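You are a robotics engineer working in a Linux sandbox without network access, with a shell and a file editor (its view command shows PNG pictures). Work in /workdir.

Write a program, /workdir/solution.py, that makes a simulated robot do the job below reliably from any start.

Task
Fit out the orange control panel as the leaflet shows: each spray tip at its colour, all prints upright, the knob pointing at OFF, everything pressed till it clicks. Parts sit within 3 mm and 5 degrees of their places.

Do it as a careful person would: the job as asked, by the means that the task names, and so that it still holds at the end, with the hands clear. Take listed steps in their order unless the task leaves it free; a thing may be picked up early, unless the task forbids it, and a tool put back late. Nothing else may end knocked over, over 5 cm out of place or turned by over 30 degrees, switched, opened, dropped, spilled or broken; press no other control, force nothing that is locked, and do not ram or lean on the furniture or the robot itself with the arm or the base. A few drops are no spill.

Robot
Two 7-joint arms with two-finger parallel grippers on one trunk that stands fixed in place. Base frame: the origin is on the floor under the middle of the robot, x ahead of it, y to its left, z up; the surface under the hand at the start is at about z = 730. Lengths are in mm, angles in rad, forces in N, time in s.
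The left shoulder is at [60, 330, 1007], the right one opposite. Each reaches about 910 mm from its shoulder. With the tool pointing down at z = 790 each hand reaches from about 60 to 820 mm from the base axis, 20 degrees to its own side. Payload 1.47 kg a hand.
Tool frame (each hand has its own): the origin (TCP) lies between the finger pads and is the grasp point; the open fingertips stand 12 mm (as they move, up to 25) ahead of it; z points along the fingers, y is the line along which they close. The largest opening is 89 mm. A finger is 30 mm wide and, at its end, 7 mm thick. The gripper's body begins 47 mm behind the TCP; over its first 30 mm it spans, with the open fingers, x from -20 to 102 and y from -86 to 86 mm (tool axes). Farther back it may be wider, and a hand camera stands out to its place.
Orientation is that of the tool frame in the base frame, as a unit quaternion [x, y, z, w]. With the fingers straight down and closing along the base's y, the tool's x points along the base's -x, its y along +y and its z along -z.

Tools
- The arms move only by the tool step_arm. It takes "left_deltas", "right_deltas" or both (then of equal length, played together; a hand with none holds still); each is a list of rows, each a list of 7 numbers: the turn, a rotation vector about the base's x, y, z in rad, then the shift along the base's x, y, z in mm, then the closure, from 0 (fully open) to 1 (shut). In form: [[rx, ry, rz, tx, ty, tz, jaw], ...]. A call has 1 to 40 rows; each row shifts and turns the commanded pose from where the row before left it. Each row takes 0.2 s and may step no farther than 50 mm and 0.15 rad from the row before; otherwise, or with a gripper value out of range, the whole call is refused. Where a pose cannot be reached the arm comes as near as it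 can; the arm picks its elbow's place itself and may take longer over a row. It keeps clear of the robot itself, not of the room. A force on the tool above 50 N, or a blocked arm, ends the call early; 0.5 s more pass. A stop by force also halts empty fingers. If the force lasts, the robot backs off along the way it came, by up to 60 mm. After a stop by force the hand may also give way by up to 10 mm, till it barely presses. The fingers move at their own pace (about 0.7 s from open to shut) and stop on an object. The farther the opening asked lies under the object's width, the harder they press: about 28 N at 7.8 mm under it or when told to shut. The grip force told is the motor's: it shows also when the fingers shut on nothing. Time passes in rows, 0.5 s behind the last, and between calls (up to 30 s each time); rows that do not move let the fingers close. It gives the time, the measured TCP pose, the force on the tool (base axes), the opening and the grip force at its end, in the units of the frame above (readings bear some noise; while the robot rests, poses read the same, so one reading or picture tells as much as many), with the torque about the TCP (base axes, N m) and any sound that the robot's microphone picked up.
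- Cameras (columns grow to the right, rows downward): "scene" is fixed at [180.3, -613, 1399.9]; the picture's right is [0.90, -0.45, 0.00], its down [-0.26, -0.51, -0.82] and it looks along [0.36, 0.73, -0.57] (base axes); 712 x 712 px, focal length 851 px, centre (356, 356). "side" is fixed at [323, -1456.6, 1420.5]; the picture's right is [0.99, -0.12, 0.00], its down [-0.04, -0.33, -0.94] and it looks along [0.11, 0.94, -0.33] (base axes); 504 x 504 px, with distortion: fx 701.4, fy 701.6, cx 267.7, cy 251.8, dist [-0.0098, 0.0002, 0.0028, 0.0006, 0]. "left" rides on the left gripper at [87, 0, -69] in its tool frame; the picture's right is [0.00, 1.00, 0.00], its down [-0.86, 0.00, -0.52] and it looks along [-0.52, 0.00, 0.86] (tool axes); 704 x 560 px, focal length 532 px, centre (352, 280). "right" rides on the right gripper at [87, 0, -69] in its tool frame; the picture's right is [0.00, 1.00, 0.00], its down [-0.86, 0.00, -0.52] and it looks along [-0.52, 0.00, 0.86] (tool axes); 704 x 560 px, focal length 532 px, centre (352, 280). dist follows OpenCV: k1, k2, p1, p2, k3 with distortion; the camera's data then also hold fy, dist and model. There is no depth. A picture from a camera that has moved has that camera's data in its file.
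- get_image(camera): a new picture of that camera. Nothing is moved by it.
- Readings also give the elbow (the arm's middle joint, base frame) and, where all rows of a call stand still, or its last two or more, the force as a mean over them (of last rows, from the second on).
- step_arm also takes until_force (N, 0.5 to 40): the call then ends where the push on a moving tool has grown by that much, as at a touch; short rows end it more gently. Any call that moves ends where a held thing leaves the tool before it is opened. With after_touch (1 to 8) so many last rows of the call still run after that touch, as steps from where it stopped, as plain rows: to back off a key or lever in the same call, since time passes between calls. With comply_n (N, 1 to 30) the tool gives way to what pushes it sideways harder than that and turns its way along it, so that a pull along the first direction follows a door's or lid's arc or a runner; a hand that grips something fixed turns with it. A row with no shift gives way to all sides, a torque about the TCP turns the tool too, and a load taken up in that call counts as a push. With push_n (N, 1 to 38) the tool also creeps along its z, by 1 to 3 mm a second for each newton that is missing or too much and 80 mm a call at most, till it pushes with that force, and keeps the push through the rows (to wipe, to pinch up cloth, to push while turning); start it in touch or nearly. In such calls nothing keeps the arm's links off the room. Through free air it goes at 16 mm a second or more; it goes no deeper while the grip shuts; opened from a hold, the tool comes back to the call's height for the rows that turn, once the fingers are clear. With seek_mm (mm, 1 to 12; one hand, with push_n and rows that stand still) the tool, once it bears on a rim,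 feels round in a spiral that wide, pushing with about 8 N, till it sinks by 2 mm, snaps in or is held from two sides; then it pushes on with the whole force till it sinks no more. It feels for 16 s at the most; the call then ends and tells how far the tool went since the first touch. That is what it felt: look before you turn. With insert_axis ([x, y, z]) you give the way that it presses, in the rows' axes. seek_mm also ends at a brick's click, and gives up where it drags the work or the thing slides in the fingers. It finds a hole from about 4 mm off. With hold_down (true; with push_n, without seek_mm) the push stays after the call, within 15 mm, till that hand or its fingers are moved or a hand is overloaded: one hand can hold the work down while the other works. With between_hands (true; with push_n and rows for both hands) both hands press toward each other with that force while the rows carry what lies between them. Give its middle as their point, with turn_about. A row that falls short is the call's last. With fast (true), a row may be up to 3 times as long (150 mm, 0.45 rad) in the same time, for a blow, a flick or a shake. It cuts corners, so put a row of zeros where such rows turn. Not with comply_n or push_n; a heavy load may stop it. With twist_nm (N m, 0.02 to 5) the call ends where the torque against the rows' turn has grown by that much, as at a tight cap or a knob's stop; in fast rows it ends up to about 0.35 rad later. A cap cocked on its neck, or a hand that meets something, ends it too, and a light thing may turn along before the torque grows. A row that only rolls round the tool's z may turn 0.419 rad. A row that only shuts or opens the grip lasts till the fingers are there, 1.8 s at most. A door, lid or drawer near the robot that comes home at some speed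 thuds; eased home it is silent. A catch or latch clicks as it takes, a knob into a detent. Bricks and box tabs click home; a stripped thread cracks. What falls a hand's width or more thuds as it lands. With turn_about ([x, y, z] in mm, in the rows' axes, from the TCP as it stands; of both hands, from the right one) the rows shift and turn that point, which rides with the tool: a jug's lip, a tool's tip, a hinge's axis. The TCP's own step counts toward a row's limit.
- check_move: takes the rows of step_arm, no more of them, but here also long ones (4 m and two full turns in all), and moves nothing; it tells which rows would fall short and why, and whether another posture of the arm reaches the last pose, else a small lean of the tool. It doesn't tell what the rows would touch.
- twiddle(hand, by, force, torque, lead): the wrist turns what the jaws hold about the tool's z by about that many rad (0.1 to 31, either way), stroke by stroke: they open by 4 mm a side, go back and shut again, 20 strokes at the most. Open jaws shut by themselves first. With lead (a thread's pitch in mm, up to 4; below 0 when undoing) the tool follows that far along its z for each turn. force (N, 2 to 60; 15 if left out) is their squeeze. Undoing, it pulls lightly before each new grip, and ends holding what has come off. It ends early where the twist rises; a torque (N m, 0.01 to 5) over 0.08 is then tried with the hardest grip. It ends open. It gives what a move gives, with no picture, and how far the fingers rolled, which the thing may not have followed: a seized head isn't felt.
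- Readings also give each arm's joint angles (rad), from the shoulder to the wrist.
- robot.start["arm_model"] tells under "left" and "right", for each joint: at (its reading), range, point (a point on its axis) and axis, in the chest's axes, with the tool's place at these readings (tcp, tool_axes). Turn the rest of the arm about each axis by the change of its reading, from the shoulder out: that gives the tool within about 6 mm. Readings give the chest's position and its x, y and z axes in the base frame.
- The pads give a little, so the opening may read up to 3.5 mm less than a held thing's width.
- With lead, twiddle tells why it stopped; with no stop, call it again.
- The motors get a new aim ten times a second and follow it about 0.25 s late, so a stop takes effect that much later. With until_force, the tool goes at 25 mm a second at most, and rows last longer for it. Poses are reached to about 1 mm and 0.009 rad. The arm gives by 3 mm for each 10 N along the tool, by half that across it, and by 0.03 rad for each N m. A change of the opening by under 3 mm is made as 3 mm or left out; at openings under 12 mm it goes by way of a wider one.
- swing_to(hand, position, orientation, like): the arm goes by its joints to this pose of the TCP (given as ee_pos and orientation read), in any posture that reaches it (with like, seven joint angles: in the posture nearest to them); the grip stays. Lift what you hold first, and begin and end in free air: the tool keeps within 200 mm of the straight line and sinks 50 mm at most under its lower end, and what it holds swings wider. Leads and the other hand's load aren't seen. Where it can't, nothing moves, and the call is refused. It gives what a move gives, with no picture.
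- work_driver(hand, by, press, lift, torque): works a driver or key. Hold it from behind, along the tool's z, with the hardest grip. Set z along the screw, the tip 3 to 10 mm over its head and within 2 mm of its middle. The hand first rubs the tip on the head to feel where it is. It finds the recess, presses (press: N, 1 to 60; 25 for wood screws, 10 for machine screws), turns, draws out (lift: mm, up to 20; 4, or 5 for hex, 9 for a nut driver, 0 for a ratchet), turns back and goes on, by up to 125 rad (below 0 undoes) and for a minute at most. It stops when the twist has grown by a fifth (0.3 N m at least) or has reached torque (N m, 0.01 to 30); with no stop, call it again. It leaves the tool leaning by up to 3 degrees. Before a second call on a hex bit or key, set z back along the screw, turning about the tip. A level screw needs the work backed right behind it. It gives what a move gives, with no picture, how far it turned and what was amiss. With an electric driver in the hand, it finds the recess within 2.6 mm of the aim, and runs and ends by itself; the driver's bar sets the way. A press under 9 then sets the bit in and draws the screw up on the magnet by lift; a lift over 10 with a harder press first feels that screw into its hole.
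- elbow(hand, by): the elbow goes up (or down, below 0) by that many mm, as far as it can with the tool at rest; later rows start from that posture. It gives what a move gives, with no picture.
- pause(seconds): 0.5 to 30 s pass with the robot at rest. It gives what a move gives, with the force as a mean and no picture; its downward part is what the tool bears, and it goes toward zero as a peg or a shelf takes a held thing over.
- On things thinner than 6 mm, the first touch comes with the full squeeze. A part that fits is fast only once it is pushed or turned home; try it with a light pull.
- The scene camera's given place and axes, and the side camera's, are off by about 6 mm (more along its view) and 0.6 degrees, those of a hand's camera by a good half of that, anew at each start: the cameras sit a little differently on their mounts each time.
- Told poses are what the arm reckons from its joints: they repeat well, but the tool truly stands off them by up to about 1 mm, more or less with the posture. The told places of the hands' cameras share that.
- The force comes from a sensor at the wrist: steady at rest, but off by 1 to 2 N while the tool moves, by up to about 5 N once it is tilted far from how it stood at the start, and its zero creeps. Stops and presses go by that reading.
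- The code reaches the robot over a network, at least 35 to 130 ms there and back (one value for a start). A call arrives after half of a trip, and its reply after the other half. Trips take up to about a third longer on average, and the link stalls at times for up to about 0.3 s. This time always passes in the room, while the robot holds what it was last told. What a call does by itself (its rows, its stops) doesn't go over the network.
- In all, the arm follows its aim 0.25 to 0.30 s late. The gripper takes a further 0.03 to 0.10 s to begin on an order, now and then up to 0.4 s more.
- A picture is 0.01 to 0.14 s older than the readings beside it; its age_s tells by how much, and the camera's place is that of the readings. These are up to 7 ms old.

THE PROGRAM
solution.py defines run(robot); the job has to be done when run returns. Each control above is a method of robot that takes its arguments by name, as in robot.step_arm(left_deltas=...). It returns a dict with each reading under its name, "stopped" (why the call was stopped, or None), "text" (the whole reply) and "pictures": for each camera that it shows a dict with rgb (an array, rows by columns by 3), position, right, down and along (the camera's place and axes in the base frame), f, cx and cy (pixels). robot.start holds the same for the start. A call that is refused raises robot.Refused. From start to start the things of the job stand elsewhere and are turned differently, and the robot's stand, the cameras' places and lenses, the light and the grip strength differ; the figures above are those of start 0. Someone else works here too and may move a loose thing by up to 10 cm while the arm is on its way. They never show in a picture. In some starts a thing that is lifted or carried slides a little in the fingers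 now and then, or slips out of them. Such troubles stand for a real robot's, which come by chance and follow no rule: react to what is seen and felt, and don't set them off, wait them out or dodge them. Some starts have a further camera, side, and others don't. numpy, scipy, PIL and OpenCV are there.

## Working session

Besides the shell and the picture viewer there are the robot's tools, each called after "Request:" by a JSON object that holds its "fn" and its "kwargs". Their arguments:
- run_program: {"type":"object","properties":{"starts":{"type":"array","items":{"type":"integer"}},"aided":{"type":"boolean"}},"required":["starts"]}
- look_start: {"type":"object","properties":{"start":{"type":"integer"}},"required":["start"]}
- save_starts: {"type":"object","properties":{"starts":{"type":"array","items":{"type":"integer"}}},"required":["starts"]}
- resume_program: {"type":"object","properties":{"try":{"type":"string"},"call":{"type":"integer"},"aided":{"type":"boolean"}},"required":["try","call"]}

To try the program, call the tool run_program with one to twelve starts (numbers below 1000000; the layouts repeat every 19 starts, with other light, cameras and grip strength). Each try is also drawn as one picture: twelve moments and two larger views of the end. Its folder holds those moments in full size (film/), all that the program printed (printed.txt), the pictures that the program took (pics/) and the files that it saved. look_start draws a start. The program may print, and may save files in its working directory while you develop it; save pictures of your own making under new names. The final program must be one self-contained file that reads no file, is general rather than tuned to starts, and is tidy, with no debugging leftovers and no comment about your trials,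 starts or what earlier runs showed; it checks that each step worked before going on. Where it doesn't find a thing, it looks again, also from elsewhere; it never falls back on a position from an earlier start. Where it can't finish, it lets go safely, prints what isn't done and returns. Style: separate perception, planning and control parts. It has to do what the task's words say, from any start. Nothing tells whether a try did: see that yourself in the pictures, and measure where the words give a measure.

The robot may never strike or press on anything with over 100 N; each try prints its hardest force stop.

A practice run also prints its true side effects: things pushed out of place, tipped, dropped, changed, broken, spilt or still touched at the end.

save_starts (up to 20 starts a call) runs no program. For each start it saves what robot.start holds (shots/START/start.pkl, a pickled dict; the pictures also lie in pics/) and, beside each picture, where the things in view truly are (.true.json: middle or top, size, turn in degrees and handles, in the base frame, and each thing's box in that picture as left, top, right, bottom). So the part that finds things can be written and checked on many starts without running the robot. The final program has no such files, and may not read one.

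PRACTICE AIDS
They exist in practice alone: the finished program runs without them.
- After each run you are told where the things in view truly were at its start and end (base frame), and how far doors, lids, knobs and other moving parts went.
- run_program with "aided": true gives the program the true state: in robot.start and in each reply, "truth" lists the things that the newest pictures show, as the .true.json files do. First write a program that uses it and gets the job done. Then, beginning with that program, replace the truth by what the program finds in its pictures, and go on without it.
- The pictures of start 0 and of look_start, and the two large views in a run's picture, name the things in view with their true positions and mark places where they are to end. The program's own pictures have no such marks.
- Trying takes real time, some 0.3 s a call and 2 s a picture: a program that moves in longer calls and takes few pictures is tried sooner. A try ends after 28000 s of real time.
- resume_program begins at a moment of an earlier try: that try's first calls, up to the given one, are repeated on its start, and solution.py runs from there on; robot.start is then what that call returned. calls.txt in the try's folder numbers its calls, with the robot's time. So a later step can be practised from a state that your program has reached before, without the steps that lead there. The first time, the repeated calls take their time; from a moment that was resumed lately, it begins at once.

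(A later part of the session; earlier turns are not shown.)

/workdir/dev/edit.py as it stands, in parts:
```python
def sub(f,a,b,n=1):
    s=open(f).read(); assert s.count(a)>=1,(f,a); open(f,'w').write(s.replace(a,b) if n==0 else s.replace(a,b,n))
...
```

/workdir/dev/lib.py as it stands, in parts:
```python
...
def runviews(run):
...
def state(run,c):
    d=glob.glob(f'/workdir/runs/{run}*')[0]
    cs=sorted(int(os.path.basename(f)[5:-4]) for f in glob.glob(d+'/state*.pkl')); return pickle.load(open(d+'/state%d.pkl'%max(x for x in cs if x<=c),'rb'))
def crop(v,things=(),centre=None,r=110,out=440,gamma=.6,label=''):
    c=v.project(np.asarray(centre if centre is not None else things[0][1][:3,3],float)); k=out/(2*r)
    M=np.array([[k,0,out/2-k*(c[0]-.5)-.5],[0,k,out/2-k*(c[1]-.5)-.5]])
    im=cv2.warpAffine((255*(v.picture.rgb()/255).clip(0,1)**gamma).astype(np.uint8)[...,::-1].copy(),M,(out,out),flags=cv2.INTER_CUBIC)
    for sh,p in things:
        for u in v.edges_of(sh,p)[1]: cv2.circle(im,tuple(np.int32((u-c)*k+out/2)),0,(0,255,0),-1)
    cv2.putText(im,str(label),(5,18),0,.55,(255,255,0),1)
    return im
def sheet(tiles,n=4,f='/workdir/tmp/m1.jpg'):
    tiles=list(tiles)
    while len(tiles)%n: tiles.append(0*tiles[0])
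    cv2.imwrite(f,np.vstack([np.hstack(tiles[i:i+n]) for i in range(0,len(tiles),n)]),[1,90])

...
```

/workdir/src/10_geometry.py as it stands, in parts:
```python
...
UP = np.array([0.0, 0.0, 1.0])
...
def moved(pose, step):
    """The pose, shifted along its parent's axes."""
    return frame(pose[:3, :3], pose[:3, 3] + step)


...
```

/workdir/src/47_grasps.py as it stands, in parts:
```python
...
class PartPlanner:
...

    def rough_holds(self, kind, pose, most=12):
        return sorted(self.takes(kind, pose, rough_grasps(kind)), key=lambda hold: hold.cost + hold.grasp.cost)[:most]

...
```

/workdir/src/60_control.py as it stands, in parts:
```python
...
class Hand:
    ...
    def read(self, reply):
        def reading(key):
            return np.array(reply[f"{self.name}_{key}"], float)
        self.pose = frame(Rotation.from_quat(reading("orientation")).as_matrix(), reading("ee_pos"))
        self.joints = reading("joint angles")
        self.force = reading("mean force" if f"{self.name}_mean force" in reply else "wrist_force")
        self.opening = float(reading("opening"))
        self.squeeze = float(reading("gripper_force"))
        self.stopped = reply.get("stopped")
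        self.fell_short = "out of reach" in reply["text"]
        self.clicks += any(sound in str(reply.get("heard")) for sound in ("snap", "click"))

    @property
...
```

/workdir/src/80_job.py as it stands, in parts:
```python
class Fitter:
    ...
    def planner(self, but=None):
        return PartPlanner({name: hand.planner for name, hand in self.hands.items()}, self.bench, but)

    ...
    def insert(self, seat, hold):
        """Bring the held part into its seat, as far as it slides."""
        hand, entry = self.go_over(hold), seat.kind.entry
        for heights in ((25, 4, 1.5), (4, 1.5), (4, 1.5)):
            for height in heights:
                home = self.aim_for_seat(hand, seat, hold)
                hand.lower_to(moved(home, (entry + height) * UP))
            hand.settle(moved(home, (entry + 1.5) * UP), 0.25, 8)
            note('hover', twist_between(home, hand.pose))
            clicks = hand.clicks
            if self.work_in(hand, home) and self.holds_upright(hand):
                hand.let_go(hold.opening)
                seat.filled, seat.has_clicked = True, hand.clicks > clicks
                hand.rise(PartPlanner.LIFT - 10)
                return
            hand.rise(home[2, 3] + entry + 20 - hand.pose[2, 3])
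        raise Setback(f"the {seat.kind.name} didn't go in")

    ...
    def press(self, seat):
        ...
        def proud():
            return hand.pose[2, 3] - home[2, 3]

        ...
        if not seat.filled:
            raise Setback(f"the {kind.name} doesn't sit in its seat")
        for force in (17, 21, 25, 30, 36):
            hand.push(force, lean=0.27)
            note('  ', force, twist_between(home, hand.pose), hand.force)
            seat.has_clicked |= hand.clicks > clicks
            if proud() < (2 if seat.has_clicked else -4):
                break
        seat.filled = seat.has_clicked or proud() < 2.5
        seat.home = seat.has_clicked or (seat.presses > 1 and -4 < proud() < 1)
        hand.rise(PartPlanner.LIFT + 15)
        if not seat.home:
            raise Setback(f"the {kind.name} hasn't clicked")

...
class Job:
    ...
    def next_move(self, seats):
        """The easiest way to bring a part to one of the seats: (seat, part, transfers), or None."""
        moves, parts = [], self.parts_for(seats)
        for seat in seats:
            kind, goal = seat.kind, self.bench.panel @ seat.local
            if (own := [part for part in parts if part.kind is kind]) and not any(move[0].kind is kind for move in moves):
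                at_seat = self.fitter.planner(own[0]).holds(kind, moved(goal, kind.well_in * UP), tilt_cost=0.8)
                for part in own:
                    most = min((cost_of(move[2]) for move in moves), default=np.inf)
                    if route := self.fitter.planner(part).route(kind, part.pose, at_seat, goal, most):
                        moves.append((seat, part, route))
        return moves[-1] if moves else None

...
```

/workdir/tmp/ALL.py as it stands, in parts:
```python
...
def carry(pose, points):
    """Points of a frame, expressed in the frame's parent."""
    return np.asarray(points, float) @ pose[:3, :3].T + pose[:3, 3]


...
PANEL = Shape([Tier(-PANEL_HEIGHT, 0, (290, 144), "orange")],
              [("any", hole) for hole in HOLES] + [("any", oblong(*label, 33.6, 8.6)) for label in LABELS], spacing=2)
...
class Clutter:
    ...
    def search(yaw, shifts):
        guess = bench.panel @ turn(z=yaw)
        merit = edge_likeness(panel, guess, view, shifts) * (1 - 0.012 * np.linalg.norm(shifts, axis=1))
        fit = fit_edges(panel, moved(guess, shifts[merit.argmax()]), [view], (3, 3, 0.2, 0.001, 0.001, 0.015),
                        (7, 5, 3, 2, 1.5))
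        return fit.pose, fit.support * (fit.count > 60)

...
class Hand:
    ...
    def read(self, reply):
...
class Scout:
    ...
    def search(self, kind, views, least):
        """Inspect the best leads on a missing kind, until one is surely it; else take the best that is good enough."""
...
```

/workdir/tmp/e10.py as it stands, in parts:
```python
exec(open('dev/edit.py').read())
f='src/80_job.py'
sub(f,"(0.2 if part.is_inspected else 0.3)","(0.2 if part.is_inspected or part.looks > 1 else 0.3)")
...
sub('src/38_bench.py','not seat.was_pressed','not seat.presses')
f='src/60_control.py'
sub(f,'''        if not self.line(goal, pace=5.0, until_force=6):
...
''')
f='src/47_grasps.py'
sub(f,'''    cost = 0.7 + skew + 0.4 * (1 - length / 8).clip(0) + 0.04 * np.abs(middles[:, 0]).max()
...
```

```bash
cd /workdir && cat dev/edit.py; grep -n -B14 -A8 "panel isn't" runs/030_start52/notes.txt | cut -c1-190; grep -B3 -A6 "meter isn't" runs/030_start54/notes.txt | cut -c1-260;  grep -B3 -A6 "grommet isn't" runs/030_start51/notes.txt | cut -c1-260; cat src/38_bench.py
```

```text
def sub(f,a,b,n=1):
    s=open(f).read(); assert s.count(a)>=1,(f,a); open(f,'w').write(s.replace(a,b) if n==0 else s.replace(a,b,n))
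def between(f,a,b,new):
    s=open(f).read(); i=s.index(a); j=s.index(b,i) if b else len(s); open(f,'w').write(s[:i]+new+s[j:])
277-850 seek [-0.2 -0.4 4.4|-1.2 -1.4 -0.2] [-1.2 0.1 5.8]
278-853 in hand 0.63 [-0.1 -0.1 0.0|0.1 -0.1 -0.0] 21.90
279-853 lean black tip 1.62
280-859 panel 0.64 [1.6 -0.1 -0.0|0.0 -0.0 0.4]
281-866 top [0.2 0.2 6.0|0.3 -0.1 -0.0] [0.2 0.3 0.9]
282-867    7 [1.0 -0.4 4.7|0.1 -0.3 -0.1] [-0.1 0.2 4.2]
283-868 HEARD snap
284-868    17 [0.3 -0.3 -0.7|-0.1 -0.7 -0.1] [0.3 -0.2 9.1]
285-869 == white tip [467.5 -156.5 740.9] up90 [('right', -55, (3.2))]
286-874 seen 0.57 [-0.2 -0.0 -0.0|-0.0 -0.2 0.2]
287-877 seen 0.61 [0.0 0.3 0.1|-0.0 -0.1 0.2]
288-888 grip 21.90 21.90 24.70 [-0.2 0.4 -0.4] [-0.4 -0.4 0.3|0.1 -0.2 0.2]
289-896 in hand 0.64 [0.2 -0.1 -0.2|-0.0 0.0 0.1] 21.90
290-896 panel 0.00 [0.0 -12.0 0.0|0.0 0.0 0.0]
291:896 SETBACK Setback("the panel isn't where it was") 
292-897 refused 3 it found no way there; nothing moved [ 0.66  0.58  0.    1.67 -1.48  0.53 -1.26] [0.7  0.46 0.   1.34 0.   1.35 0.56]
293-902 in hand 0.57 [0.3 -0.0 -0.1|-0.0 0.5 0.0] 21.90
294-904 down [-0.1 0.1 0.6|0.2 -0.3 -0.0] True
295-955 slab 0.65 [633.7 116.8 763.8] -89.74
296-955 rack 0.45 [587.8 -84.1 745.4] 179.60
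297-987 inspect white tip 0.52 [426.4 53.2 741.2] 5 0.42 [426.2 53.5 741.5] up90
298-1003 inspect white tip 0.21 [589.6 260.0 740.3] 5 0.06 [590.6 247.5 774.1] up73
299-1009 stock [('green tip', 0.53, [743.0, -35.0, 740.0]), ('red tip', 0.49, [693.0, -122.0, 741.0]), ('white tip', 0.42, [426.0, 54.0, 742.0])] []
408 == meter [715.0 -141.3 747.3] up1 [('right', 24, (1.4))]
413 seen 0.70 [0.2 -0.2 0.0|0.3 0.2 -0.2]
416 seen 0.18 [22.0 -26.8 1.1|5.2 13.1 1.3]
416 SETBACK Setback("the meter isn't where it was") 
466 slab 0.73 [666.0 109.5 764.3] -81.39
466 rack 0.42 [582.4 -83.9 745.6] -179.93
493 inspect meter 0.58 [749.5 -184.8 743.2] 3 0.56 [749.6 -185.0 743.1] up1
493 stock [('white tip', 0.71, [541.0, -85.0, 751.0]), ('yellow tip', 0.7, [496.0, -85.0, 752.0]), ('black tip', 0.68, [584.0, -84.0, 752.0]), ('red tip', 0.64, [629.0, -84.0, 752.0]), ('green tip', 0.59, [673.0, -84.0, 752.0]), ('rocker', 0.57, [344.0, 20.0, 
493 == meter [749.7 -184.9 746.8] up1 [('right', 12, (1.3)), ('left', 0, (1.2))]
497 seen 0.56 [-0.2 -0.4 -0.0|0.2 -0.5 0.2]
66 == grommet [584.7 389.9 737.1] up0 [('left', 0, (1.3))]
71 seen 0.72 [0.6 -0.2 0.2|-0.3 -0.0 0.0]
74 seen 0.14 [-1.3 -35.9 3.5|35.2 -3.1 -0.5]
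74 SETBACK Setback("the grommet isn't where it was") 
121 slab 0.85 [611.0 185.5 763.4] -87.87
121 rack 0.49 [584.6 -35.8 745.5] 0.09
148 inspect grommet 0.76 [546.7 440.5 737.9] 3 0.72 [547.0 440.3 737.6] up0
148 stock [('grommet', 0.79, [745.0, 131.0, 737.0]), ('grommet', 0.78, [306.0, 304.0, 737.0]), ('gauge', 0.76, [366.0, 130.0, 744.0]), ('grommet', 0.73, [487.0, 332.0, 738.0]), ('rocker', 0.68, [741.0, 75.0, 743.0]), ('indicator', 0.63, [434.0, 92.0, 741.0]), 
148 == grommet [486.8 331.9 737.4] up0 [('left', 0, (1.2))]
152 seen 0.66 [0.4 -0.1 0.1|-0.1 -0.1 0.0]
@dataclass(eq=False)
class Seat:
    """A part's place on the panel, with its pose there and how far the work on it has come."""
    kind: Kind
    local: np.ndarray
    filled: bool = False
    has_clicked: bool = False
    presses: int = 0
    home: bool = False

    def __str__(self):
        return f"the {self.kind.name} at ({self.local[0, 3]:.0f}, {self.local[1, 3]:.0f}) on the panel"


def leaflet_steps(label_colours):
    """The seats, in the leaflet's steps."""
    def seats(*kinds):
        return [Seat(kind, shift(*SEATS[kind.name])) for kind in kinds]
    return [[Seat(GROMMET, shift(*hole)) for hole in TIP_HOLES], seats(METER, GAUGE), seats(ROCKER, INDICATOR), seats(KNOB),
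            [Seat(TIPS[colour], shift(*hole, GROMMET.shape.high)) for colour, hole in zip(label_colours, TIP_HOLES)]]


@dataclass
class Bench:
    """What is known of the bench, with the sightings and the tool's poses that have led to setbacks."""
    room: object
    panel: np.ndarray = None
    rack: np.ndarray = None
    clutter: Clutter = None
    first_clutter: Clutter = None
    loose: list = field(default_factory=list)
    steps: list = field(default_factory=list)
    false_leads: list = field(default_factory=list)
    bad_holds: list = field(default_factory=list)

    @property
    def seats(self):
        return [seat for step in self.steps for seat in step]

    def fitted_panel(self, but=None):
        """The panel with what is on it, as (shape, pose in its frame)."""
        pieces = [(seat.kind.shape, seat.local) for seat in self.seats if seat.filled and seat is not but]
        bare_shaft = not any(shape is KNOB.shape for shape, _ in pieces)
        return [(PANEL, np.eye(4)), *pieces] + [(SHAFT, shift(*SEATS["knob"]))] * bare_shaft

    def things(self, but=None):
        """Everything known but one part or seat, as (shape, pose)."""
        things = [(shape, self.panel @ local) for shape, local in self.fitted_panel(but)]
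        things += [(RACK, self.rack)] * (self.rack is not None)
        return things + [(part.kind.shape, part.pose) for part in self.loose if part is not but]

    def without_known(self, views, floor):
        """The views with all that is known blanked out, but for what a missing part lies on at this height."""
        known = [(shape, pose) for shape, pose in self.things() if shape not in (PANEL, RACK) or pose[2, 3] != floor]
        return [view.without(known) for view in views]

    def solids(self, but=None):
        return [solid for thing in self.things(but) for solid in solids_of(*thing)]

    def missing(self):
        """The kinds of which fewer lie about than seats are empty."""
        return [kind for kind in KINDS if sum(part.kind is kind for part in self.loose)
                < sum(seat.kind is kind and not seat.filled for seat in self.seats)]

    def open_table(self):
        return (self.room.distance(MAP_POINTS) > 8) & (MAP_POINTS[..., 0] > 255)

    def map_clutter(self, views):
        self.clutter = Clutter(views, self.things(), self.open_table())

    def bare(self, height):
        """Where on the map nothing known stands at this height over the table."""
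        points = MAP_POINTS + height * UP
        return reduce(np.minimum, (solid.distance(points) for solid in self.solids())) > 3

    def slabs(self):
        return [(PANEL, self.panel)] + [(RACK, self.rack)] * (self.rack is not None)

    def floor_under(self, point):
        """The height of what a part at this point rests on."""
        return next((pose[2, 3] for shape, pose in self.slabs()
                     if (np.abs(carry(inverse(pose), point)[:2]) < np.divide(shape.head.width, 2)).all()), TABLE_Z)

    def is_on_panel(self, part):
        return self.floor_under(part.middle) == self.panel[2, 3]

    def was_clutter(self, points):
        """Which points lie in the clutter that has stood from the start. The panel's shadow isn't taken for that."""
        if not self.first_clutter:
            return np.zeros(points.shape[:-1], bool)
        return (self.first_clutter.distance(points) < 2) & (solids_of(PANEL, self.panel)[0].distance(points) > 25)

    def merit(self, seen):
        """A sighting's score. It counts less far from the panel, and where clutter has stood from the start."""
        if any(map(seen.overlaps, self.loose)):
            return 0.0
        far_off = self.panel[1, 3] - seen.pose[1, 3] > 380
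        is_old = self.was_clutter(carry(seen.pose, seen.kind.shape.rim_points)).mean() > 0.5
        return seen.score * (0.5 if far_off or is_old else 1.0)

    def promise(self, lead):
        """A lead's merit, halved for each time that a closer look there was in vain."""
        return self.merit(lead) * 0.5 ** sum(old.kind is lead.kind and old.overlaps(lead) for old in self.false_leads)

    def seat_holding(self, part):
        """The empty seat that the part has dropped into, so that it only needs pressing; None if there is none."""
        for seat in self.seats:
            if seat.kind is part.kind and not seat.filled and not seat.presses:
                local = inverse(self.panel @ seat.local) @ part.pose
                if np.hypot(*local[:2, 3]) < 3 and local[2, 3] < part.kind.well_in + 1.5 and local[2, 2] > 0.99:
                    return seat
        return None

    def adopt(self, sightings, least):
        """Take the best sightings for the missing parts."""
        for seen in sorted(filter(None, sightings), key=self.merit, reverse=True):
            if self.merit(seen) > least and seen.kind in self.missing():
                if seat := self.seat_holding(seen):
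                    seat.filled = True
                else:
                    self.loose.append(seen)


def is_borne_out(part, views):
    seen = sight_at(part.kind, [part.pose], views, 4)
    return seen is None or seen.score > 0.2


def find_laid_out(bench, kind, views):
    """Sightings of the kind as it is laid out: in a usual rest on the table, or in the rack."""
    sightings = [sight_at(kind, guesses_at(kind, kind.usual_rests, spot, kind.cue[1]), views, 6)
                 for spot in cue_spots(kind, views, bench.open_table() & bench.bare(12))]
    if bench.rack is not None and kind in TIPS.values():
        sightings += [sight_at(kind, [bench.rack @ shift(*hole, -RACK_DEPTH) @ kind.standing], views, 3)
                      for hole in RACK_HOLES]
    return list(filter(None, sightings))


def find_in_hole(kind, home, views):
    """A sighting of the kind if it has dropped into a hole of the panel, or stuck on its way in."""
    leans = [(0, 0), *circle(0, 0, 0.15)[::12], *circle(0, 0, 0.33)[::8]]
    guesses = [home @ shift(z=height) @ turn(*lean) for height in np.arange(1, kind.entry + 2, 2) for lean in leans]
    return sight_at(kind, guesses, views, 6, LEANING)


def plain_top(shape, pose):
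    """Where on the map a slab's top shows its own colour."""
    eye, points = 1e5 * UP, carry(inverse(pose), MAP_POINTS)
    plain = np.linalg.norm(points, axis=-1) < shape.radius
    plain[plain] = shape.cast(eye, unit(points[plain] - eye))[1] == COLOURS.index(shape.head.colour)
    return ndimage.binary_erosion(plain, iterations=2)


def spots_on_table(bench, kind, views):
    """Places on the table that a part may have fallen to: new clutter, or its telltale colour."""
    points = MAP_POINTS + 6 * UP
    old = bench.was_clutter(points)
    return (spots_on((bench.clutter.distance(points) < 1) * (1 - 0.7 * old), kind.shape.radius, 5)
            + cue_spots(kind, views, bench.open_table() & bench.bare(12) & ~old)[:3])


def spots_on_slab(bench, kind, views, shape, pose):
    """Places on the panel or the rack where something unknown hides its colour."""
    level = pose[2, 3] - TABLE_Z
    blots = (1 - top_view(views, colour_layer(shape.head.colour), level + 10)) * plain_top(shape, pose)
    return spots_on(blots * bench.bare(level + 5), kind.shape.radius, 3)


def find_leads(bench, kind, views):
    """Rough sightings of the kind wherever it may have got to."""
    places = [(TABLE_Z, spots_on_table(bench, kind, views))]
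    places += [(pose[2, 3], spots_on_slab(bench, kind, views, shape, pose)) for shape, pose in bench.slabs()]
    leads = find_laid_out(bench, kind, views)
    for floor, spots in places:
        bare = bench.without_known(views, floor)
        leads += [sight_at(kind, guesses_at(kind, kind.all_rests + kind.propped, (*spot[:2], floor)), bare, 12)
                  for spot in spots]
    step = next(step for step in bench.steps if any(seat.kind is kind for seat in step))
    bare = bench.without_known(views, bench.panel[2, 3])
    leads += [find_in_hole(kind, bench.panel @ seat.local, bare) for seat in step if not seat.filled]
    return list(filter(None, leads))
```

```bash
cd /workdir && cat > tmp/h1.py <<'E'
exec(open('dev/lib.py').read())
g=runviews('030_start52'); S=state('030_start52',896); P=S['panel']
v=g(896); print(v.tool, P)
im=crop(v,[(PANEL,P)],carry(v.tool,(0,0,0)),r=400,out=800,label=896)
sheet([im],1)
E
python3 tmp/h1.py; cat src/36_close.py; grep -E '^(88[89]|89[0-9]) ' runs/030_start52/calls.txt
```

```text
[[ -0.58  -0.01   0.82 654.9 ]
 [ -0.01   1.     0.01  65.7 ]
 [ -0.82  -0.    -0.58 908.2 ]
 [  0.     0.     0.     1.  ]] [[  0.01   1.     0.   632.89]
 [ -1.     0.01   0.   117.16]
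 [  0.    -0.     1.   765.39]
 [  0.     0.     0.     1.  ]]


LEGIBLE = 0.15


def with_print_read(kind, pose, view):
    """The pose with the turn that the part's print shows; None if glare or shadow hides that."""
    if not kind.has_print or pose[2, 2] < 0.8:
        return None
    read, match = fit_print(kind, pose, view)
    return read if match > LEGIBLE else None


def find_panel(bench, view, held=()):
    """The panel's pose in a close view that has it about where it was, and how well the picture bears that out."""
    view = view.without([*held, *[(part.kind.shape, part.pose) for part in bench.loose]])
    panel = Assembly(bench.fitted_panel())

    def search(yaw, shifts):
        guess = bench.panel @ turn(z=yaw)
        merit = edge_likeness(panel, guess, view, shifts) * (1 - 0.012 * np.linalg.norm(shifts, axis=1))
        fit = fit_edges(panel, moved(guess, shifts[merit.argmax()]), [view], (3, 3, 0.2, 0.001, 0.001, 0.015),
                        (7, 5, 3, 2, 1.5))
        return fit.pose, fit.support * (fit.count > 60)

    found = [search(0, grid_of(12, 0.6))]
    if found[0][1] < 0.4:
        found += [search(yaw, grid_of(24, 0.7)) for yaw in np.radians((-4, -2, 0, 2, 4))]
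    return max(found, key=lambda entry: entry[1])


def sight_closely(part, view):
    """A closer sighting of a part near its last known pose, with its print read."""
    kind, doubt = part.kind, 0.3

    def sight(guesses, reach):
        return Sighting(kind, *best_fit(kind.shape, guesses, [view], reach, ON_TABLE, doubt))

    seen = sight([part.pose], 8)
    if seen.score < 0.4:
        turned = [nudged(part.pose, np.r_[0, 0, 0, yaw * UP]) for yaw in np.radians(np.arange(0, 360, 15))]
        seen = better_of(seen, sight(turned, 8 if part.is_inspected else 30))
    if (read := with_print_read(kind, seen.pose, view)) is not None:
        seen = sight([read], 0)
    seen = sight_leaning(seen, [view], doubt)
    if (read := with_print_read(kind, seen.pose, view)) is not None:
        seen.pose[:3, :3] = read[:3, :3]
    elif kind.shape.head.is_round:
        seen.pose = spun_like(seen.pose, part.pose)
    return seen


def sight_neighbours(bench, part, view):
    """Bring up to date what lies close to a part, since the fingers have to pass it."""
    for other in bench.loose:
        if other is not part and gap_xy(other.pose, part.pose) < 80:
            seen = sight_at(other.kind, [other.pose], [view], 3, doubt=0.3)
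            other.pose = seen.pose if seen and seen.score > 0.45 else other.pose
    if bench.rack is not None and gap_xy(bench.rack, part.pose) < 160:
        bare = view.without([(other.kind.shape, other.pose) for other in bench.loose])
        fit = fit_edges(RACK, bench.rack, [bare], (1, 1, 0.3, 0.001, 0.001, 0.01))
        bench.rack = fit.pose if fit.support > 0.5 and fit.count > 100 else bench.rack


@dataclass
class Load:
    """A part in the fingers: its pose in the tool frame, and the direction there that was up as it was taken."""
    kind: Kind
    pose: np.ndarray
    up: np.ndarray


def sight_in_hand(load, view):
    """The part's pose in the tool frame, and its support. It may have slid along the pads from where it was."""
    kind, pose, closing = load.kind, view.tool @ load.pose, view.tool[:3, 1]
    aside = unit(np.cross(closing, view.tool[:3, :3] @ load.up))
    axes = np.stack([aside, closing, np.cross(aside, closing)], 1)
    shape = Squashed(kind.shape, (view.opening + 0.3) / kind.shape.head.width[0]) if kind.is_soft else kind.shape
    spin = 0.1 if kind is KNOB else 0.01
    fit = fit_edges(shape, pose, [view], (1.5, 0.3, 0.4, 0.005, 0.02, spin), (6, 4, 3, 2, 1.5), axes)

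    def surprise(twist):
        way = np.linalg.norm(twist[:3]) + 15 * abs(twist[3:] @ closing)
        return min(0.025 * way ** 2, 0.12 + 0.004 * way)

    sight = unit(pose[:3, 3] - view.pose[:3, 3])
    slides = np.outer(np.arange(-12, 12.1, 0.3), unit(np.cross(closing, sight)))
    guesses = [nudged(pose, np.r_[depth * sight, pitch * closing])
               for depth in range(-6, 13, 3) for pitch in np.arange(-0.45, 0.46, 0.09)]
    merits = np.array([edge_likeness(shape, guess, view, slides) for guess in guesses])
    slid = max((fit_edges(shape, moved(guesses[k], slides[merits[k].argmax()]), [view],
                          (3, 0.3, 3, 0.02, 0.1, spin), (6, 4, 3, 2, 1.5), axes)
                for k in np.argsort(-merits.max(1))[:4]), key=lambda other: other.support)
    fit = max(fit, slid, key=lambda other: other.support - surprise(twist_between(pose, other.pose)))
    if kind.shape.head.is_round and (read := with_print_read(kind, fit.pose, view)) is not None:
        fit.pose[:3, :3] = read[:3, :3]
    return inverse(view.tool) @ fit.pose, fit.support


def sight_seated(bench, seat, view):
    """A sighting of the part that has just been put into the seat, with its print read."""
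    kind, guess = seat.kind, bench.panel @ seat.local @ shift(z=1.5)
    seen = Sighting(kind, *best_fit(kind.shape, [guess], [view], 1, (1, 1, 1, 0.02, 0.02, 0.05), doubt=0.5))
    if (read := with_print_read(kind, seen.pose, view)) is not None:
        seen.pose[:3, :3] = read[:3, :3]
    return seen


888 1451.5 s step_arm
889 1452.9 s step_arm
890 1454.0 s swing_to
891 1455.5 s swing_to
892 1457.0 s swing_to
893 1458.3 s swing_to
894 1459.3 s step_arm
895 1459.3 s get_image
896 1464.2 s swing_to
897 1466.3 s swing_to
898 1468.7 s swing_to
899 1469.7 s step_arm
```

View /workdir/tmp/m1.jpg

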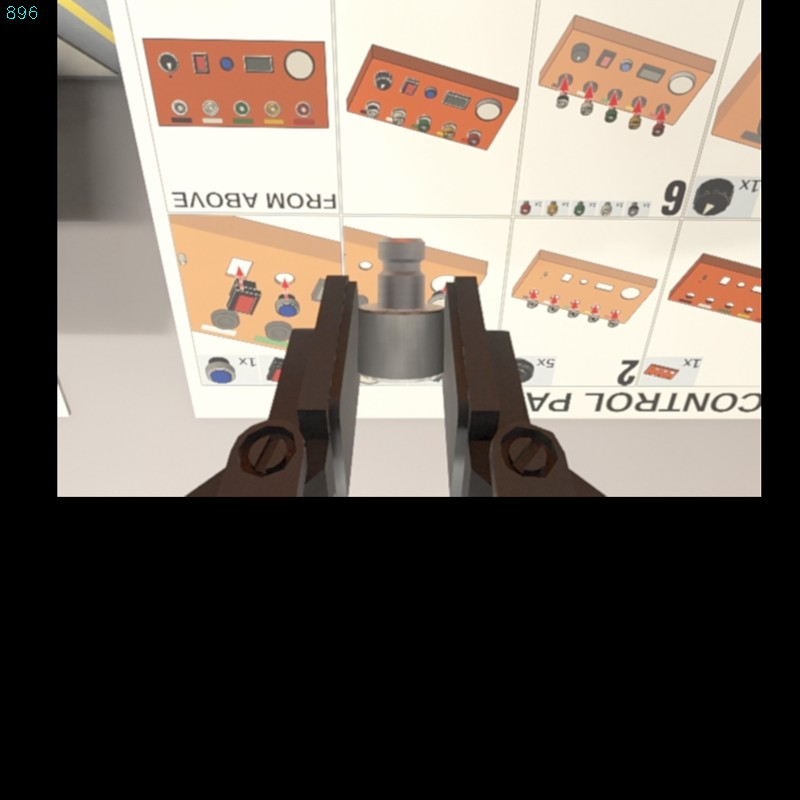

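```bash
cd /workdir && cat > tmp/pit.py <<'E'
import glob,re,collections
res=collections.defaultdict(list)
for d in sorted(glob.glob('/workdir/runs/02[89]_*')+glob.glob('/workdir/runs/030_*')):
    try: L=open(d+'/notes.txt').read().split('\n')
    except: continue
    for i,l in enumerate(L):
        if ' == ' in l and l.count("('")==1:
            p=re.search(r"\('\w+', (\S+),",l).group(1); kind=l.split(' == ')[1].split(' [')[0].split()[-1]
            blk=[]
            for x in L[i+1:]:
                if ' == ' in x: break
                blk.append(x)
            ps=[float(x.split()[2]) for x in blk if ' panel ' in x and 'SETB' not in x]
            if ps: res[p].append((min(ps),sum(' seek ' in x for x in blk),any('SETBACK' in x for x in blk)))
for k,v in sorted(res.items()): print(k,len(v),'minsupport %.2f'%min(x[0] for x in v),'seeks',sum(x[1] for x in v),'setbacks',sum(x[2] for x in v))
E
python3 tmp/pit.py
```

```text
-12 17 minsupport 0.49 seeks 2 setbacks 0
-24 9 minsupport 0.43 seeks 3 setbacks 0
-35 64 minsupport 0.48 seeks 13 setbacks 0
-45 11 minsupport 0.51 seeks 4 setbacks 1
-55 4 minsupport 0.00 seeks 1 setbacks 1
0 237 minsupport 0.42 seeks 47 setbacks 0
12 85 minsupport 0.49 seeks 11 setbacks 0
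24 13 minsupport 0.58 seeks 2 setbacks 0
35 2 minsupport 0.63 seeks 0 setbacks 0
36 2 minsupport 0.67 seeks 0 setbacks 0
55 23 minsupport 0.54 seeks 6 setbacks 0
```

```bash
cd /workdir && cat > tmp/ed.py <<'E'
exec(open('dev/edit.py').read())
J='src/80_job.py'; C='src/60_control.py'; G='src/47_grasps.py'
sub(C,'''        self.clicks += any(sound in str(reply.get("heard")) for sound in ("snap", "click"))
''','''        heard = str(reply.get("heard"))
        self.clicks += heard.count("snap") + heard.count("click") - heard.count("pop")
''')
sub(J,'''                seat.filled, seat.has_clicked = True, hand.clicks > clicks
''','''                seat.filled, seat.has_clicked, seat.presses = True, hand.clicks > clicks, 0
''')
sub(J,'''        seat.filled = seat.has_clicked or proud() < 2.5
        seat.home''','''        seat.has_clicked &= proud() < 2.5
        seat.filled = proud() < 2.5 or seat.presses < 3
        seat.home''')
sub(J,'''                at_seat = self.fitter.planner(own[0]).holds(kind, moved(goal, kind.well_in * UP), tilt_cost=0.8)
''','''                at_seat = self.fitter.planner(own[0]).holds_at_seat(kind, goal)
''')
sub(G,'''    def rough_holds(self''','''    def holds_at_seat(self, kind, seat):
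        """The holds for putting a part in, with which the hand's camera looks down far enough to see the panel."""
        holds = self.holds(kind, moved(seat, kind.well_in * UP), tilt_cost=0.8)
        return [hold for hold in holds if hold.tool[2, 0] > -0.77]

    def rough_holds(self''')
E
python3 tmp/ed.py; cat src/10_geometry.py src/30_views.py src/32_calib.py src/33_mosaic.py
```

```text
"""Fit out the orange control panel in the leaflet's order.

Sections: geometry, the things of the job, perception, planning, control, the job.
Lengths are in mm, angles in rad, forces in N. Poses are 4 x 4 matrices.
"""
import copy
import itertools
from collections import Counter, defaultdict
from dataclasses import dataclass, field, replace
from functools import cache, cached_property, lru_cache, reduce

import cv2
import numpy as np
from scipy import ndimage
from scipy.optimize import least_squares, linear_sum_assignment
from scipy.spatial.transform import Rotation

# =============================================================================
# Geometry
# =============================================================================

UP = np.array([0.0, 0.0, 1.0])


def unit(v):
    v = np.asarray(v, float)
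    return v / np.maximum(np.linalg.norm(v, axis=-1, keepdims=True), 1e-9)


def wrap(angle):
    return (angle + np.pi) % (2 * np.pi) - np.pi


def frame(rotation=np.eye(3), position=(0, 0, 0)):
    pose = np.eye(4)
    pose[:3, :3] = rotation
    pose[:3, 3] = position
    return pose


def shift(x=0.0, y=0.0, z=0.0):
    return frame(position=(x, y, z))


def turn(x=0.0, y=0.0, z=0.0):
    return frame(Rotation.from_rotvec([x, y, z]).as_matrix())


def inverse(pose):
    return frame(pose[:3, :3].T, -pose[:3, :3].T @ pose[:3, 3])


def carry(pose, points):
    """Points of a frame, expressed in the frame's parent."""
    return np.asarray(points, float) @ pose[:3, :3].T + pose[:3, 3]


def moved(pose, step):
    """The pose, shifted along its parent's axes."""
    return frame(pose[:3, :3], pose[:3, 3] + step)


def turn_between(start, end):
    """Rotation vector, in the parent's axes, from one pose to another."""
    return Rotation.from_matrix(end[:3, :3] @ start[:3, :3].T).as_rotvec()


def swing_onto(a, b):
    """The least rotation that takes direction a to direction b."""
    a, b = unit(a), unit(b)
    axis = np.cross(a, b)
    return Rotation.from_rotvec(unit(axis) * np.arctan2(np.linalg.norm(axis), a @ b)).as_matrix()


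def heading(pose, axis=0):
    return float(np.arctan2(pose[1, axis], pose[0, axis]))


def spun_like(pose, other):
    """The pose, turned about its own z as near to the other as it goes."""
    return pose @ turn(z=heading(inverse(pose) @ other))


def gap_xy(a, b):
    return float(np.linalg.norm(a[:2, 3] - b[:2, 3]))


TOOL_DOWN = turn(y=np.pi)
TABLE_Z = 730.0
CAMERA_MOUNT = frame(np.array([[0, 1, 0], [-0.8557, 0, -0.5175], [-0.5175, 0, 0.8557]]).T, (87, 0, -69))
FULL_OPENING = 88.8


def fingertip_reach(opening):
    """How far the fingertips stand ahead of the TCP; the linkage swings them forward as it shuts."""
    return float(np.sqrt(55.0 ** 2 - (opening / 2 - 8.6) ** 2) - 30.2)


# =============================================================================
# Perception
# =============================================================================


def sample(image, pixels):
    """Interpolated values of an image at an array of pixel positions."""
    grid = np.float32(pixels).reshape(len(pixels), -1, 2) - 0.5
    values = cv2.remap(image, grid[..., 0], grid[..., 1], cv2.INTER_LINEAR, borderMode=cv2.BORDER_REPLICATE)
    return values.reshape(pixels.shape[:-1] + image.shape[2:])


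def soft_step(value, width):
    return 0.5 + 0.5 * np.tanh(value / width)


def tones_of(rgb):
    """Lightness and two colour differences, all on a log scale."""
    return np.log(rgb + 8) @ np.float32([[1 / 3, 1 / 3, 1 / 3], [1, -1, 0], [0, 1, -1]]).T


@dataclass
class Camera:
    """What has been learnt about a hand camera: its place on the hand, and the tint that it gives the grey table."""
    mount: np.ndarray = field(default_factory=CAMERA_MOUNT.copy)
    tint: np.ndarray = field(default_factory=lambda: np.zeros(3, np.float32))


class Picture:
    """What a camera saw. The maps that are worked out from it are large, so only the latest few are kept."""

    HUES = {"red": (6, 17, 0.55), "orange": (39, 14, 0.7), "wood": (57, 14, 0.3), "yellow": (80, 14, 0.6),
            "green": (138, 25, 0.35), "blue": (-116, 25, 0.3), "display": (111, 25, 0.09)}

    def __init__(self, raw, in_sight, tint, pixels_per_mm):
        self.raw, self.in_sight, self.tint, self.pixels_per_mm = raw, in_sight, tint, pixels_per_mm

    @lru_cache(3)
    def rgb(self):
        return cv2.GaussianBlur(np.float32(self.raw), (0, 0), 0.7)

    def tones(self):
        return tones_of(self.rgb()) - self.tint

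    @cached_property
    def table_lightness(self):
        """A coarse map of how light the table is round about each place."""
        small = self.tones()[5::10, 5::10]
        grey = self.in_sight[5::10, 5::10] & (np.hypot(small[..., 1], small[..., 2]) < 0.07)
        grey |= not grey.any()
        nearest = ndimage.distance_transform_edt(~grey, return_distances=False, return_indices=True)
        span = int(np.clip(11 * self.pixels_per_mm, 13, 41)) | 1
        return cv2.GaussianBlur(ndimage.median_filter(small[..., 0][tuple(nearest)], span, mode="reflect"), (0, 0), 1.5)

    @lru_cache(3)
    def shades(self):
        """Lightness against the table's, which takes out soft shadows, and the hue and strength of the colour."""
        lightness, first, second = cv2.split(self.tones())
        strength, hue = cv2.cartToPolar(first, second)
        return lightness - cv2.resize(self.table_lightness, lightness.shape[::-1]), hue, strength

    def share_of(self, name):
        """How well each pixel goes with one of the COLOURS, from 0 to 1."""
        lightness, hue, strength = self.shades()
        if name in self.HUES:
            middle, width, least = self.HUES[name]
            off = wrap(hue - float(np.radians(middle))) / float(np.radians(width))
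            share = np.exp(-np.square(off * off).clip(0, 20)) * soft_step(strength - least, least / 3)
            return share * soft_step(0.4 - strength, 0.1) if name == "display" else share
        if name == "steel":
            return soft_step(0.35 - strength, 0.15)
        if name == "black":
            return soft_step(-0.42 - lightness, 0.22) * soft_step(0.45 - strength, 0.2)
        if name == "white":
            return soft_step(lightness - 0.22, 0.2) * soft_step(0.24 - strength, 0.08)
        if name == "table":
            return soft_step(0.11 - strength, 0.04) * (1 - self.share_of("black")) * (1 - self.share_of("white"))
        return 1 - np.maximum(self.share_of("orange"), self.share_of("wood"))

    @lru_cache(24)
    def colour(self, name):
        """The same, from 0 to 255."""
        return np.uint8(255 * self.share_of(name))

    @lru_cache(4)
    def grain(self):
        """Edge strength (0 to 1) times the cosine and sine of twice the edge's direction."""
        rgb, add_up = self.rgb(), np.ones((1, 3))
        scale = np.square(8 * (cv2.transform(rgb, add_up / 3) + 25))
        across, down = (cv2.Sobel(rgb, cv2.CV_32F, *order) for order in ((1, 0), (0, 1)))
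        xx, yy, xy = (cv2.GaussianBlur(cv2.transform(a * b, add_up) / scale, (0, 0), 0.8)
                      for a, b in ((across, across), (down, down), (across, down)))
        total = xx + yy + 0.06 ** 2
        return cv2.merge([(xx - yy) / total, 2 * xy / total])


class View:
    """One picture of a hand camera, with the pose that it was taken from."""

    def __init__(self, shot, tool, opening, camera):
        self.tool, self.opening, self.camera = tool, opening, camera
        self.focal, self.centre = shot["f"], np.array([shot["cx"], shot["cy"]])
        self.size = np.array(shot["rgb"].shape[1::-1])
        self.free = self.beside_fingers(opening)
        self.picture = Picture(shot["rgb"], self.free, camera.tint, self.focal / (self.pose[2, 3] - TABLE_Z))

    @property
    def pose(self):
        return self.tool @ self.camera.mount

    def pixels_of(self, local):
        return self.centre + self.focal * local[..., :2] / np.maximum(local[..., 2:], 1.0)

    def project(self, points):
        return self.pixels_of(carry(inverse(self.pose), points))

    def rays(self, pixels):
        return unit(np.c_[(pixels - self.centre) / self.focal, np.ones(len(pixels))]) @ self.pose[:3, :3].T

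    def beside_fingers(self, opening):
        free = np.ones(self.size[::-1], np.uint8)
        half, tip = opening / 2, fingertip_reach(opening)
        for side in (1, -1):
            for ys, zs in (((half - 1, half + 8), (tip - 40, tip + 1)), ((half, half + 15), (tip - 40, tip - 12)),
                           ((half, half + 35), (tip - 70, tip - 34))):
                corners = np.array(list(itertools.product((-17, 17), np.multiply(ys, side), zs)))
                outline = cv2.convexHull(np.int32(self.pixels_of(carry(inverse(self.camera.mount), corners))))
                cv2.fillConvexPoly(free, outline, 0)
        return free > 0

    def without(self, things, margin=3):
        """The same view with some things, each a (shape, pose), blanked out."""
        covered = np.zeros(self.free.shape, np.uint8)
        for shape, pose in things:
            points = carry(pose, shape.rim_points)
            if carry(inverse(self.pose), points)[:, 2].min() > 20:
                cv2.fillConvexPoly(covered, cv2.convexHull(np.int32(self.project(points))), 1)
        view = copy.copy(self)
        view.free = self.free & (cv2.dilate(covered, np.ones((2 * margin + 1,) * 2, np.uint8)) == 0)
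        return view

    def shows(self, pixels, with_blanks=False):
        inside = ((pixels > 3) & (pixels < self.size - 3)).all(-1)
        column, row = np.moveaxis(np.clip(pixels, 0, self.size - 1).astype(int), -1, 0)
        return inside & (self.picture.in_sight if with_blanks else self.free)[row, column]

    def edges_of(self, shape, pose):
        """A shape's edges in this picture: (points in its frame, pixels, normals in the picture)."""
        points, tangents = shape.edges(carry(inverse(pose), self.pose[:3, 3]))
        pixels = self.project(carry(pose, points))
        ahead = unit(self.project(carry(pose, points + 0.1 * tangents)) - pixels)
        shown = self.shows(pixels)
        return points[shown], pixels[shown], ahead[shown, ::-1] * (1, -1)

    def nearest_edges(self, pixels, normals, reach):
        """How far along each normal the picture's edge lies, and how clear it is (0 to 1)."""
        steps = np.arange(-np.ceil(reach) - 1.5, np.ceil(reach) + 1.6, 0.5)
        line = pixels[:, None] + steps[:, None] * normals[:, None]
        sideways = normals[:, None, ::-1] * (1, -1)
        profile = sum(sample(self.picture.rgb(), line + k * sideways) for k in (-1, 0, 1)) / 3
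        slope = np.linalg.norm(profile[:, 4:] - profile[:, :-4], axis=2) / 2
        slope /= profile.mean((1, 2))[:, None] + 25
        before, here, after = slope[:, :-2], slope[:, 1:-1], slope[:, 2:]
        places = steps[3:-3]
        merit = np.sqrt(here) * ((here >= before) & (here > after)) * np.exp(-0.7 * (places / reach) ** 2)
        best = np.arange(len(pixels)), merit.argmax(1)
        bend = np.minimum(before[best] - 2 * here[best] + after[best], -1e-9)
        offsets = places[best[1]] + np.clip(0.25 * (before[best] - after[best]) / bend, -0.25, 0.25)
        clear = here[best] ** 2 / (here[best] ** 2 + 0.06 ** 2)
        return offsets, clear * (merit[best] > 0) * self.shows(pixels + offsets[:, None] * normals)


def nudged(pose, twist):
    """The pose, shifted and turned about its own origin along its parent's axes."""
    return frame(Rotation.from_rotvec(twist[3:]).as_matrix() @ pose[:3, :3], pose[:3, 3] + twist[:3])


def twist_between(start, end):
    return np.r_[end[:3, 3] - start[:3, 3], turn_between(start, end)]


@dataclass
class Fit:
    """A fitted pose, the share of its edges that the pictures bear out, and how firmly they fix it."""
    pose: np.ndarray
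    support: float
    count: int
    information: np.ndarray


def edge_equations(shape, pose, view, reach):
    """Per edge point: its shift in the picture for a twist of the shape, the shift wanted, and a weight."""
    points, pixels, normals = view.edges_of(shape, pose)
    if not len(points):
        return np.zeros((0, 8))
    offsets, clear = view.nearest_edges(pixels, normals, reach)
    world = carry(pose, points)
    local = carry(inverse(view.pose), world)
    slopes = np.c_[normals, -(normals * local[:, :2]).sum(1) / local[:, 2]] * view.focal / local[:, 2:]
    slopes = slopes @ view.pose[:3, :3].T
    return np.c_[slopes, np.cross(world - pose[:3, 3], slopes), offsets, clear]


def fit_edges(shape, pose, views, freedom, reaches=(4, 3, 2, 1.5), axes=np.eye(3)):
    """The pose near the given one that lays the shape's edges on those in the views.

    `freedom` holds how far the shifts along the three axes and the turns about them may plausibly be off.
    """
    both = np.kron(np.eye(2), axes)
    guess, prior = pose, both @ np.diag(1 / np.square(freedom)) @ both.T
    for reach in reaches:
        table = np.vstack([edge_equations(shape, pose, view, reach) for view in views])
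        slopes, offsets, clear = table[:, :6], table[:, 6], table[:, 7]
        twist = np.zeros(6)
        for scale in np.geomspace(reach, max(0.5, reach / 5), 5):
            misses = offsets - slopes @ twist
            weights = clear / (1 + (misses / scale) ** 2) ** 2
            information = slopes.T @ (slopes * weights[:, None])
            twist = np.linalg.solve(information + prior,
                                    slopes.T @ (weights * offsets) + prior @ twist_between(pose, guess))
        pose = nudged(pose, twist)
    support = (clear * np.exp(-0.5 * misses ** 2)).sum() / max(len(clear), 1)
    return Fit(pose, float(support), len(clear), information)


def calibrate_mount(sightings, panel):
    """The camera's true place on its hand, from fits of the panel in views with different turns.

    A sighting is (view, fit). Returns the mount and the panel's pose.
    """
    spreads = np.array([2.5, 2.5, 6, 0.007, 0.007, 0.007, 5, 5, 0.6, 1e-4, 1e-4, 0.03])
    level = frame(turn(z=heading(panel))[:3, :3], (*panel[:2, 3], TABLE_Z + PANEL_HEIGHT))
    seen = []
    for view, fit in sightings:
        lever = np.eye(6)
        lever[:3, 3:] = np.cross(np.eye(3), fit.pose[:3, 3] - view.tool[:3, 3]).T
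        scatter = np.linalg.inv(fit.information / 2 + 1e-6 * np.eye(6))
        scatter += lever @ np.diag([0.3 ** 2] * 3 + [0.001 ** 2] * 3) @ lever.T
        seen.append((view.tool, inverse(view.pose) @ fit.pose, np.linalg.cholesky(np.linalg.inv(scatter)).T))

    def unpack(x):
        return CAMERA_MOUNT @ nudged(np.eye(4), (x * spreads)[:6]), nudged(level, (x * spreads)[6:])

    def misses(x):
        mount, pose = unpack(x)
        return np.concatenate([x] + [weight @ twist_between(pose, tool @ mount @ local) for tool, local, weight in seen])

    return unpack(least_squares(misses, np.zeros(12), loss="soft_l1", f_scale=2.0).x)


def learn_tint(camera, views):
    """Most of what the views show of the bench is bare grey table."""
    points = MAP_POINTS[::3, ::3].reshape(-1, 3)
    points = points[(points[:, 0] < 720) & (points[:, 1] < 450)]
    tones = []
    for view in views:
        pixels = view.project(points)
        tones.append(tones_of(sample(view.picture.rgb(), pixels[None])[0, view.shows(pixels)]))
    tints = np.vstack(tones)[:, 1:]
    tint = np.median(tints[np.abs(tints).max(1) < 0.35], 0)
    camera.tint[1:] = np.median(tints[np.linalg.norm(tints - tint, axis=1) < 0.08], 0)


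MAP_STEP = 2.0
MAP_X, MAP_Y = np.arange(220, 920, MAP_STEP), np.arange(-440, 680, MAP_STEP)
MAP_POINTS = np.stack(np.meshgrid(MAP_X, MAP_Y, [TABLE_Z], indexing="ij"), -1)[:, :, 0]


def top_view(views, layer, height=0.0):
    """A map of the bench at a height, averaged from each view's layer; steep views count most."""
    points = MAP_POINTS + (0, 0, height)
    total, weights = 0.0, 1e-6
    for view in views:
        pixels = view.project(points)
        weight = view.shows(pixels) * unit(view.pose[:3, 3] - points)[..., 2] ** 6
        total = total + (sample(np.float32(layer(view)), pixels).T * weight.T).T
        weights = weights + weight
    return (total.T / weights.T).T


def colour_layer(name):
    return lambda view: view.picture.colour(name) / np.float32(255)
```

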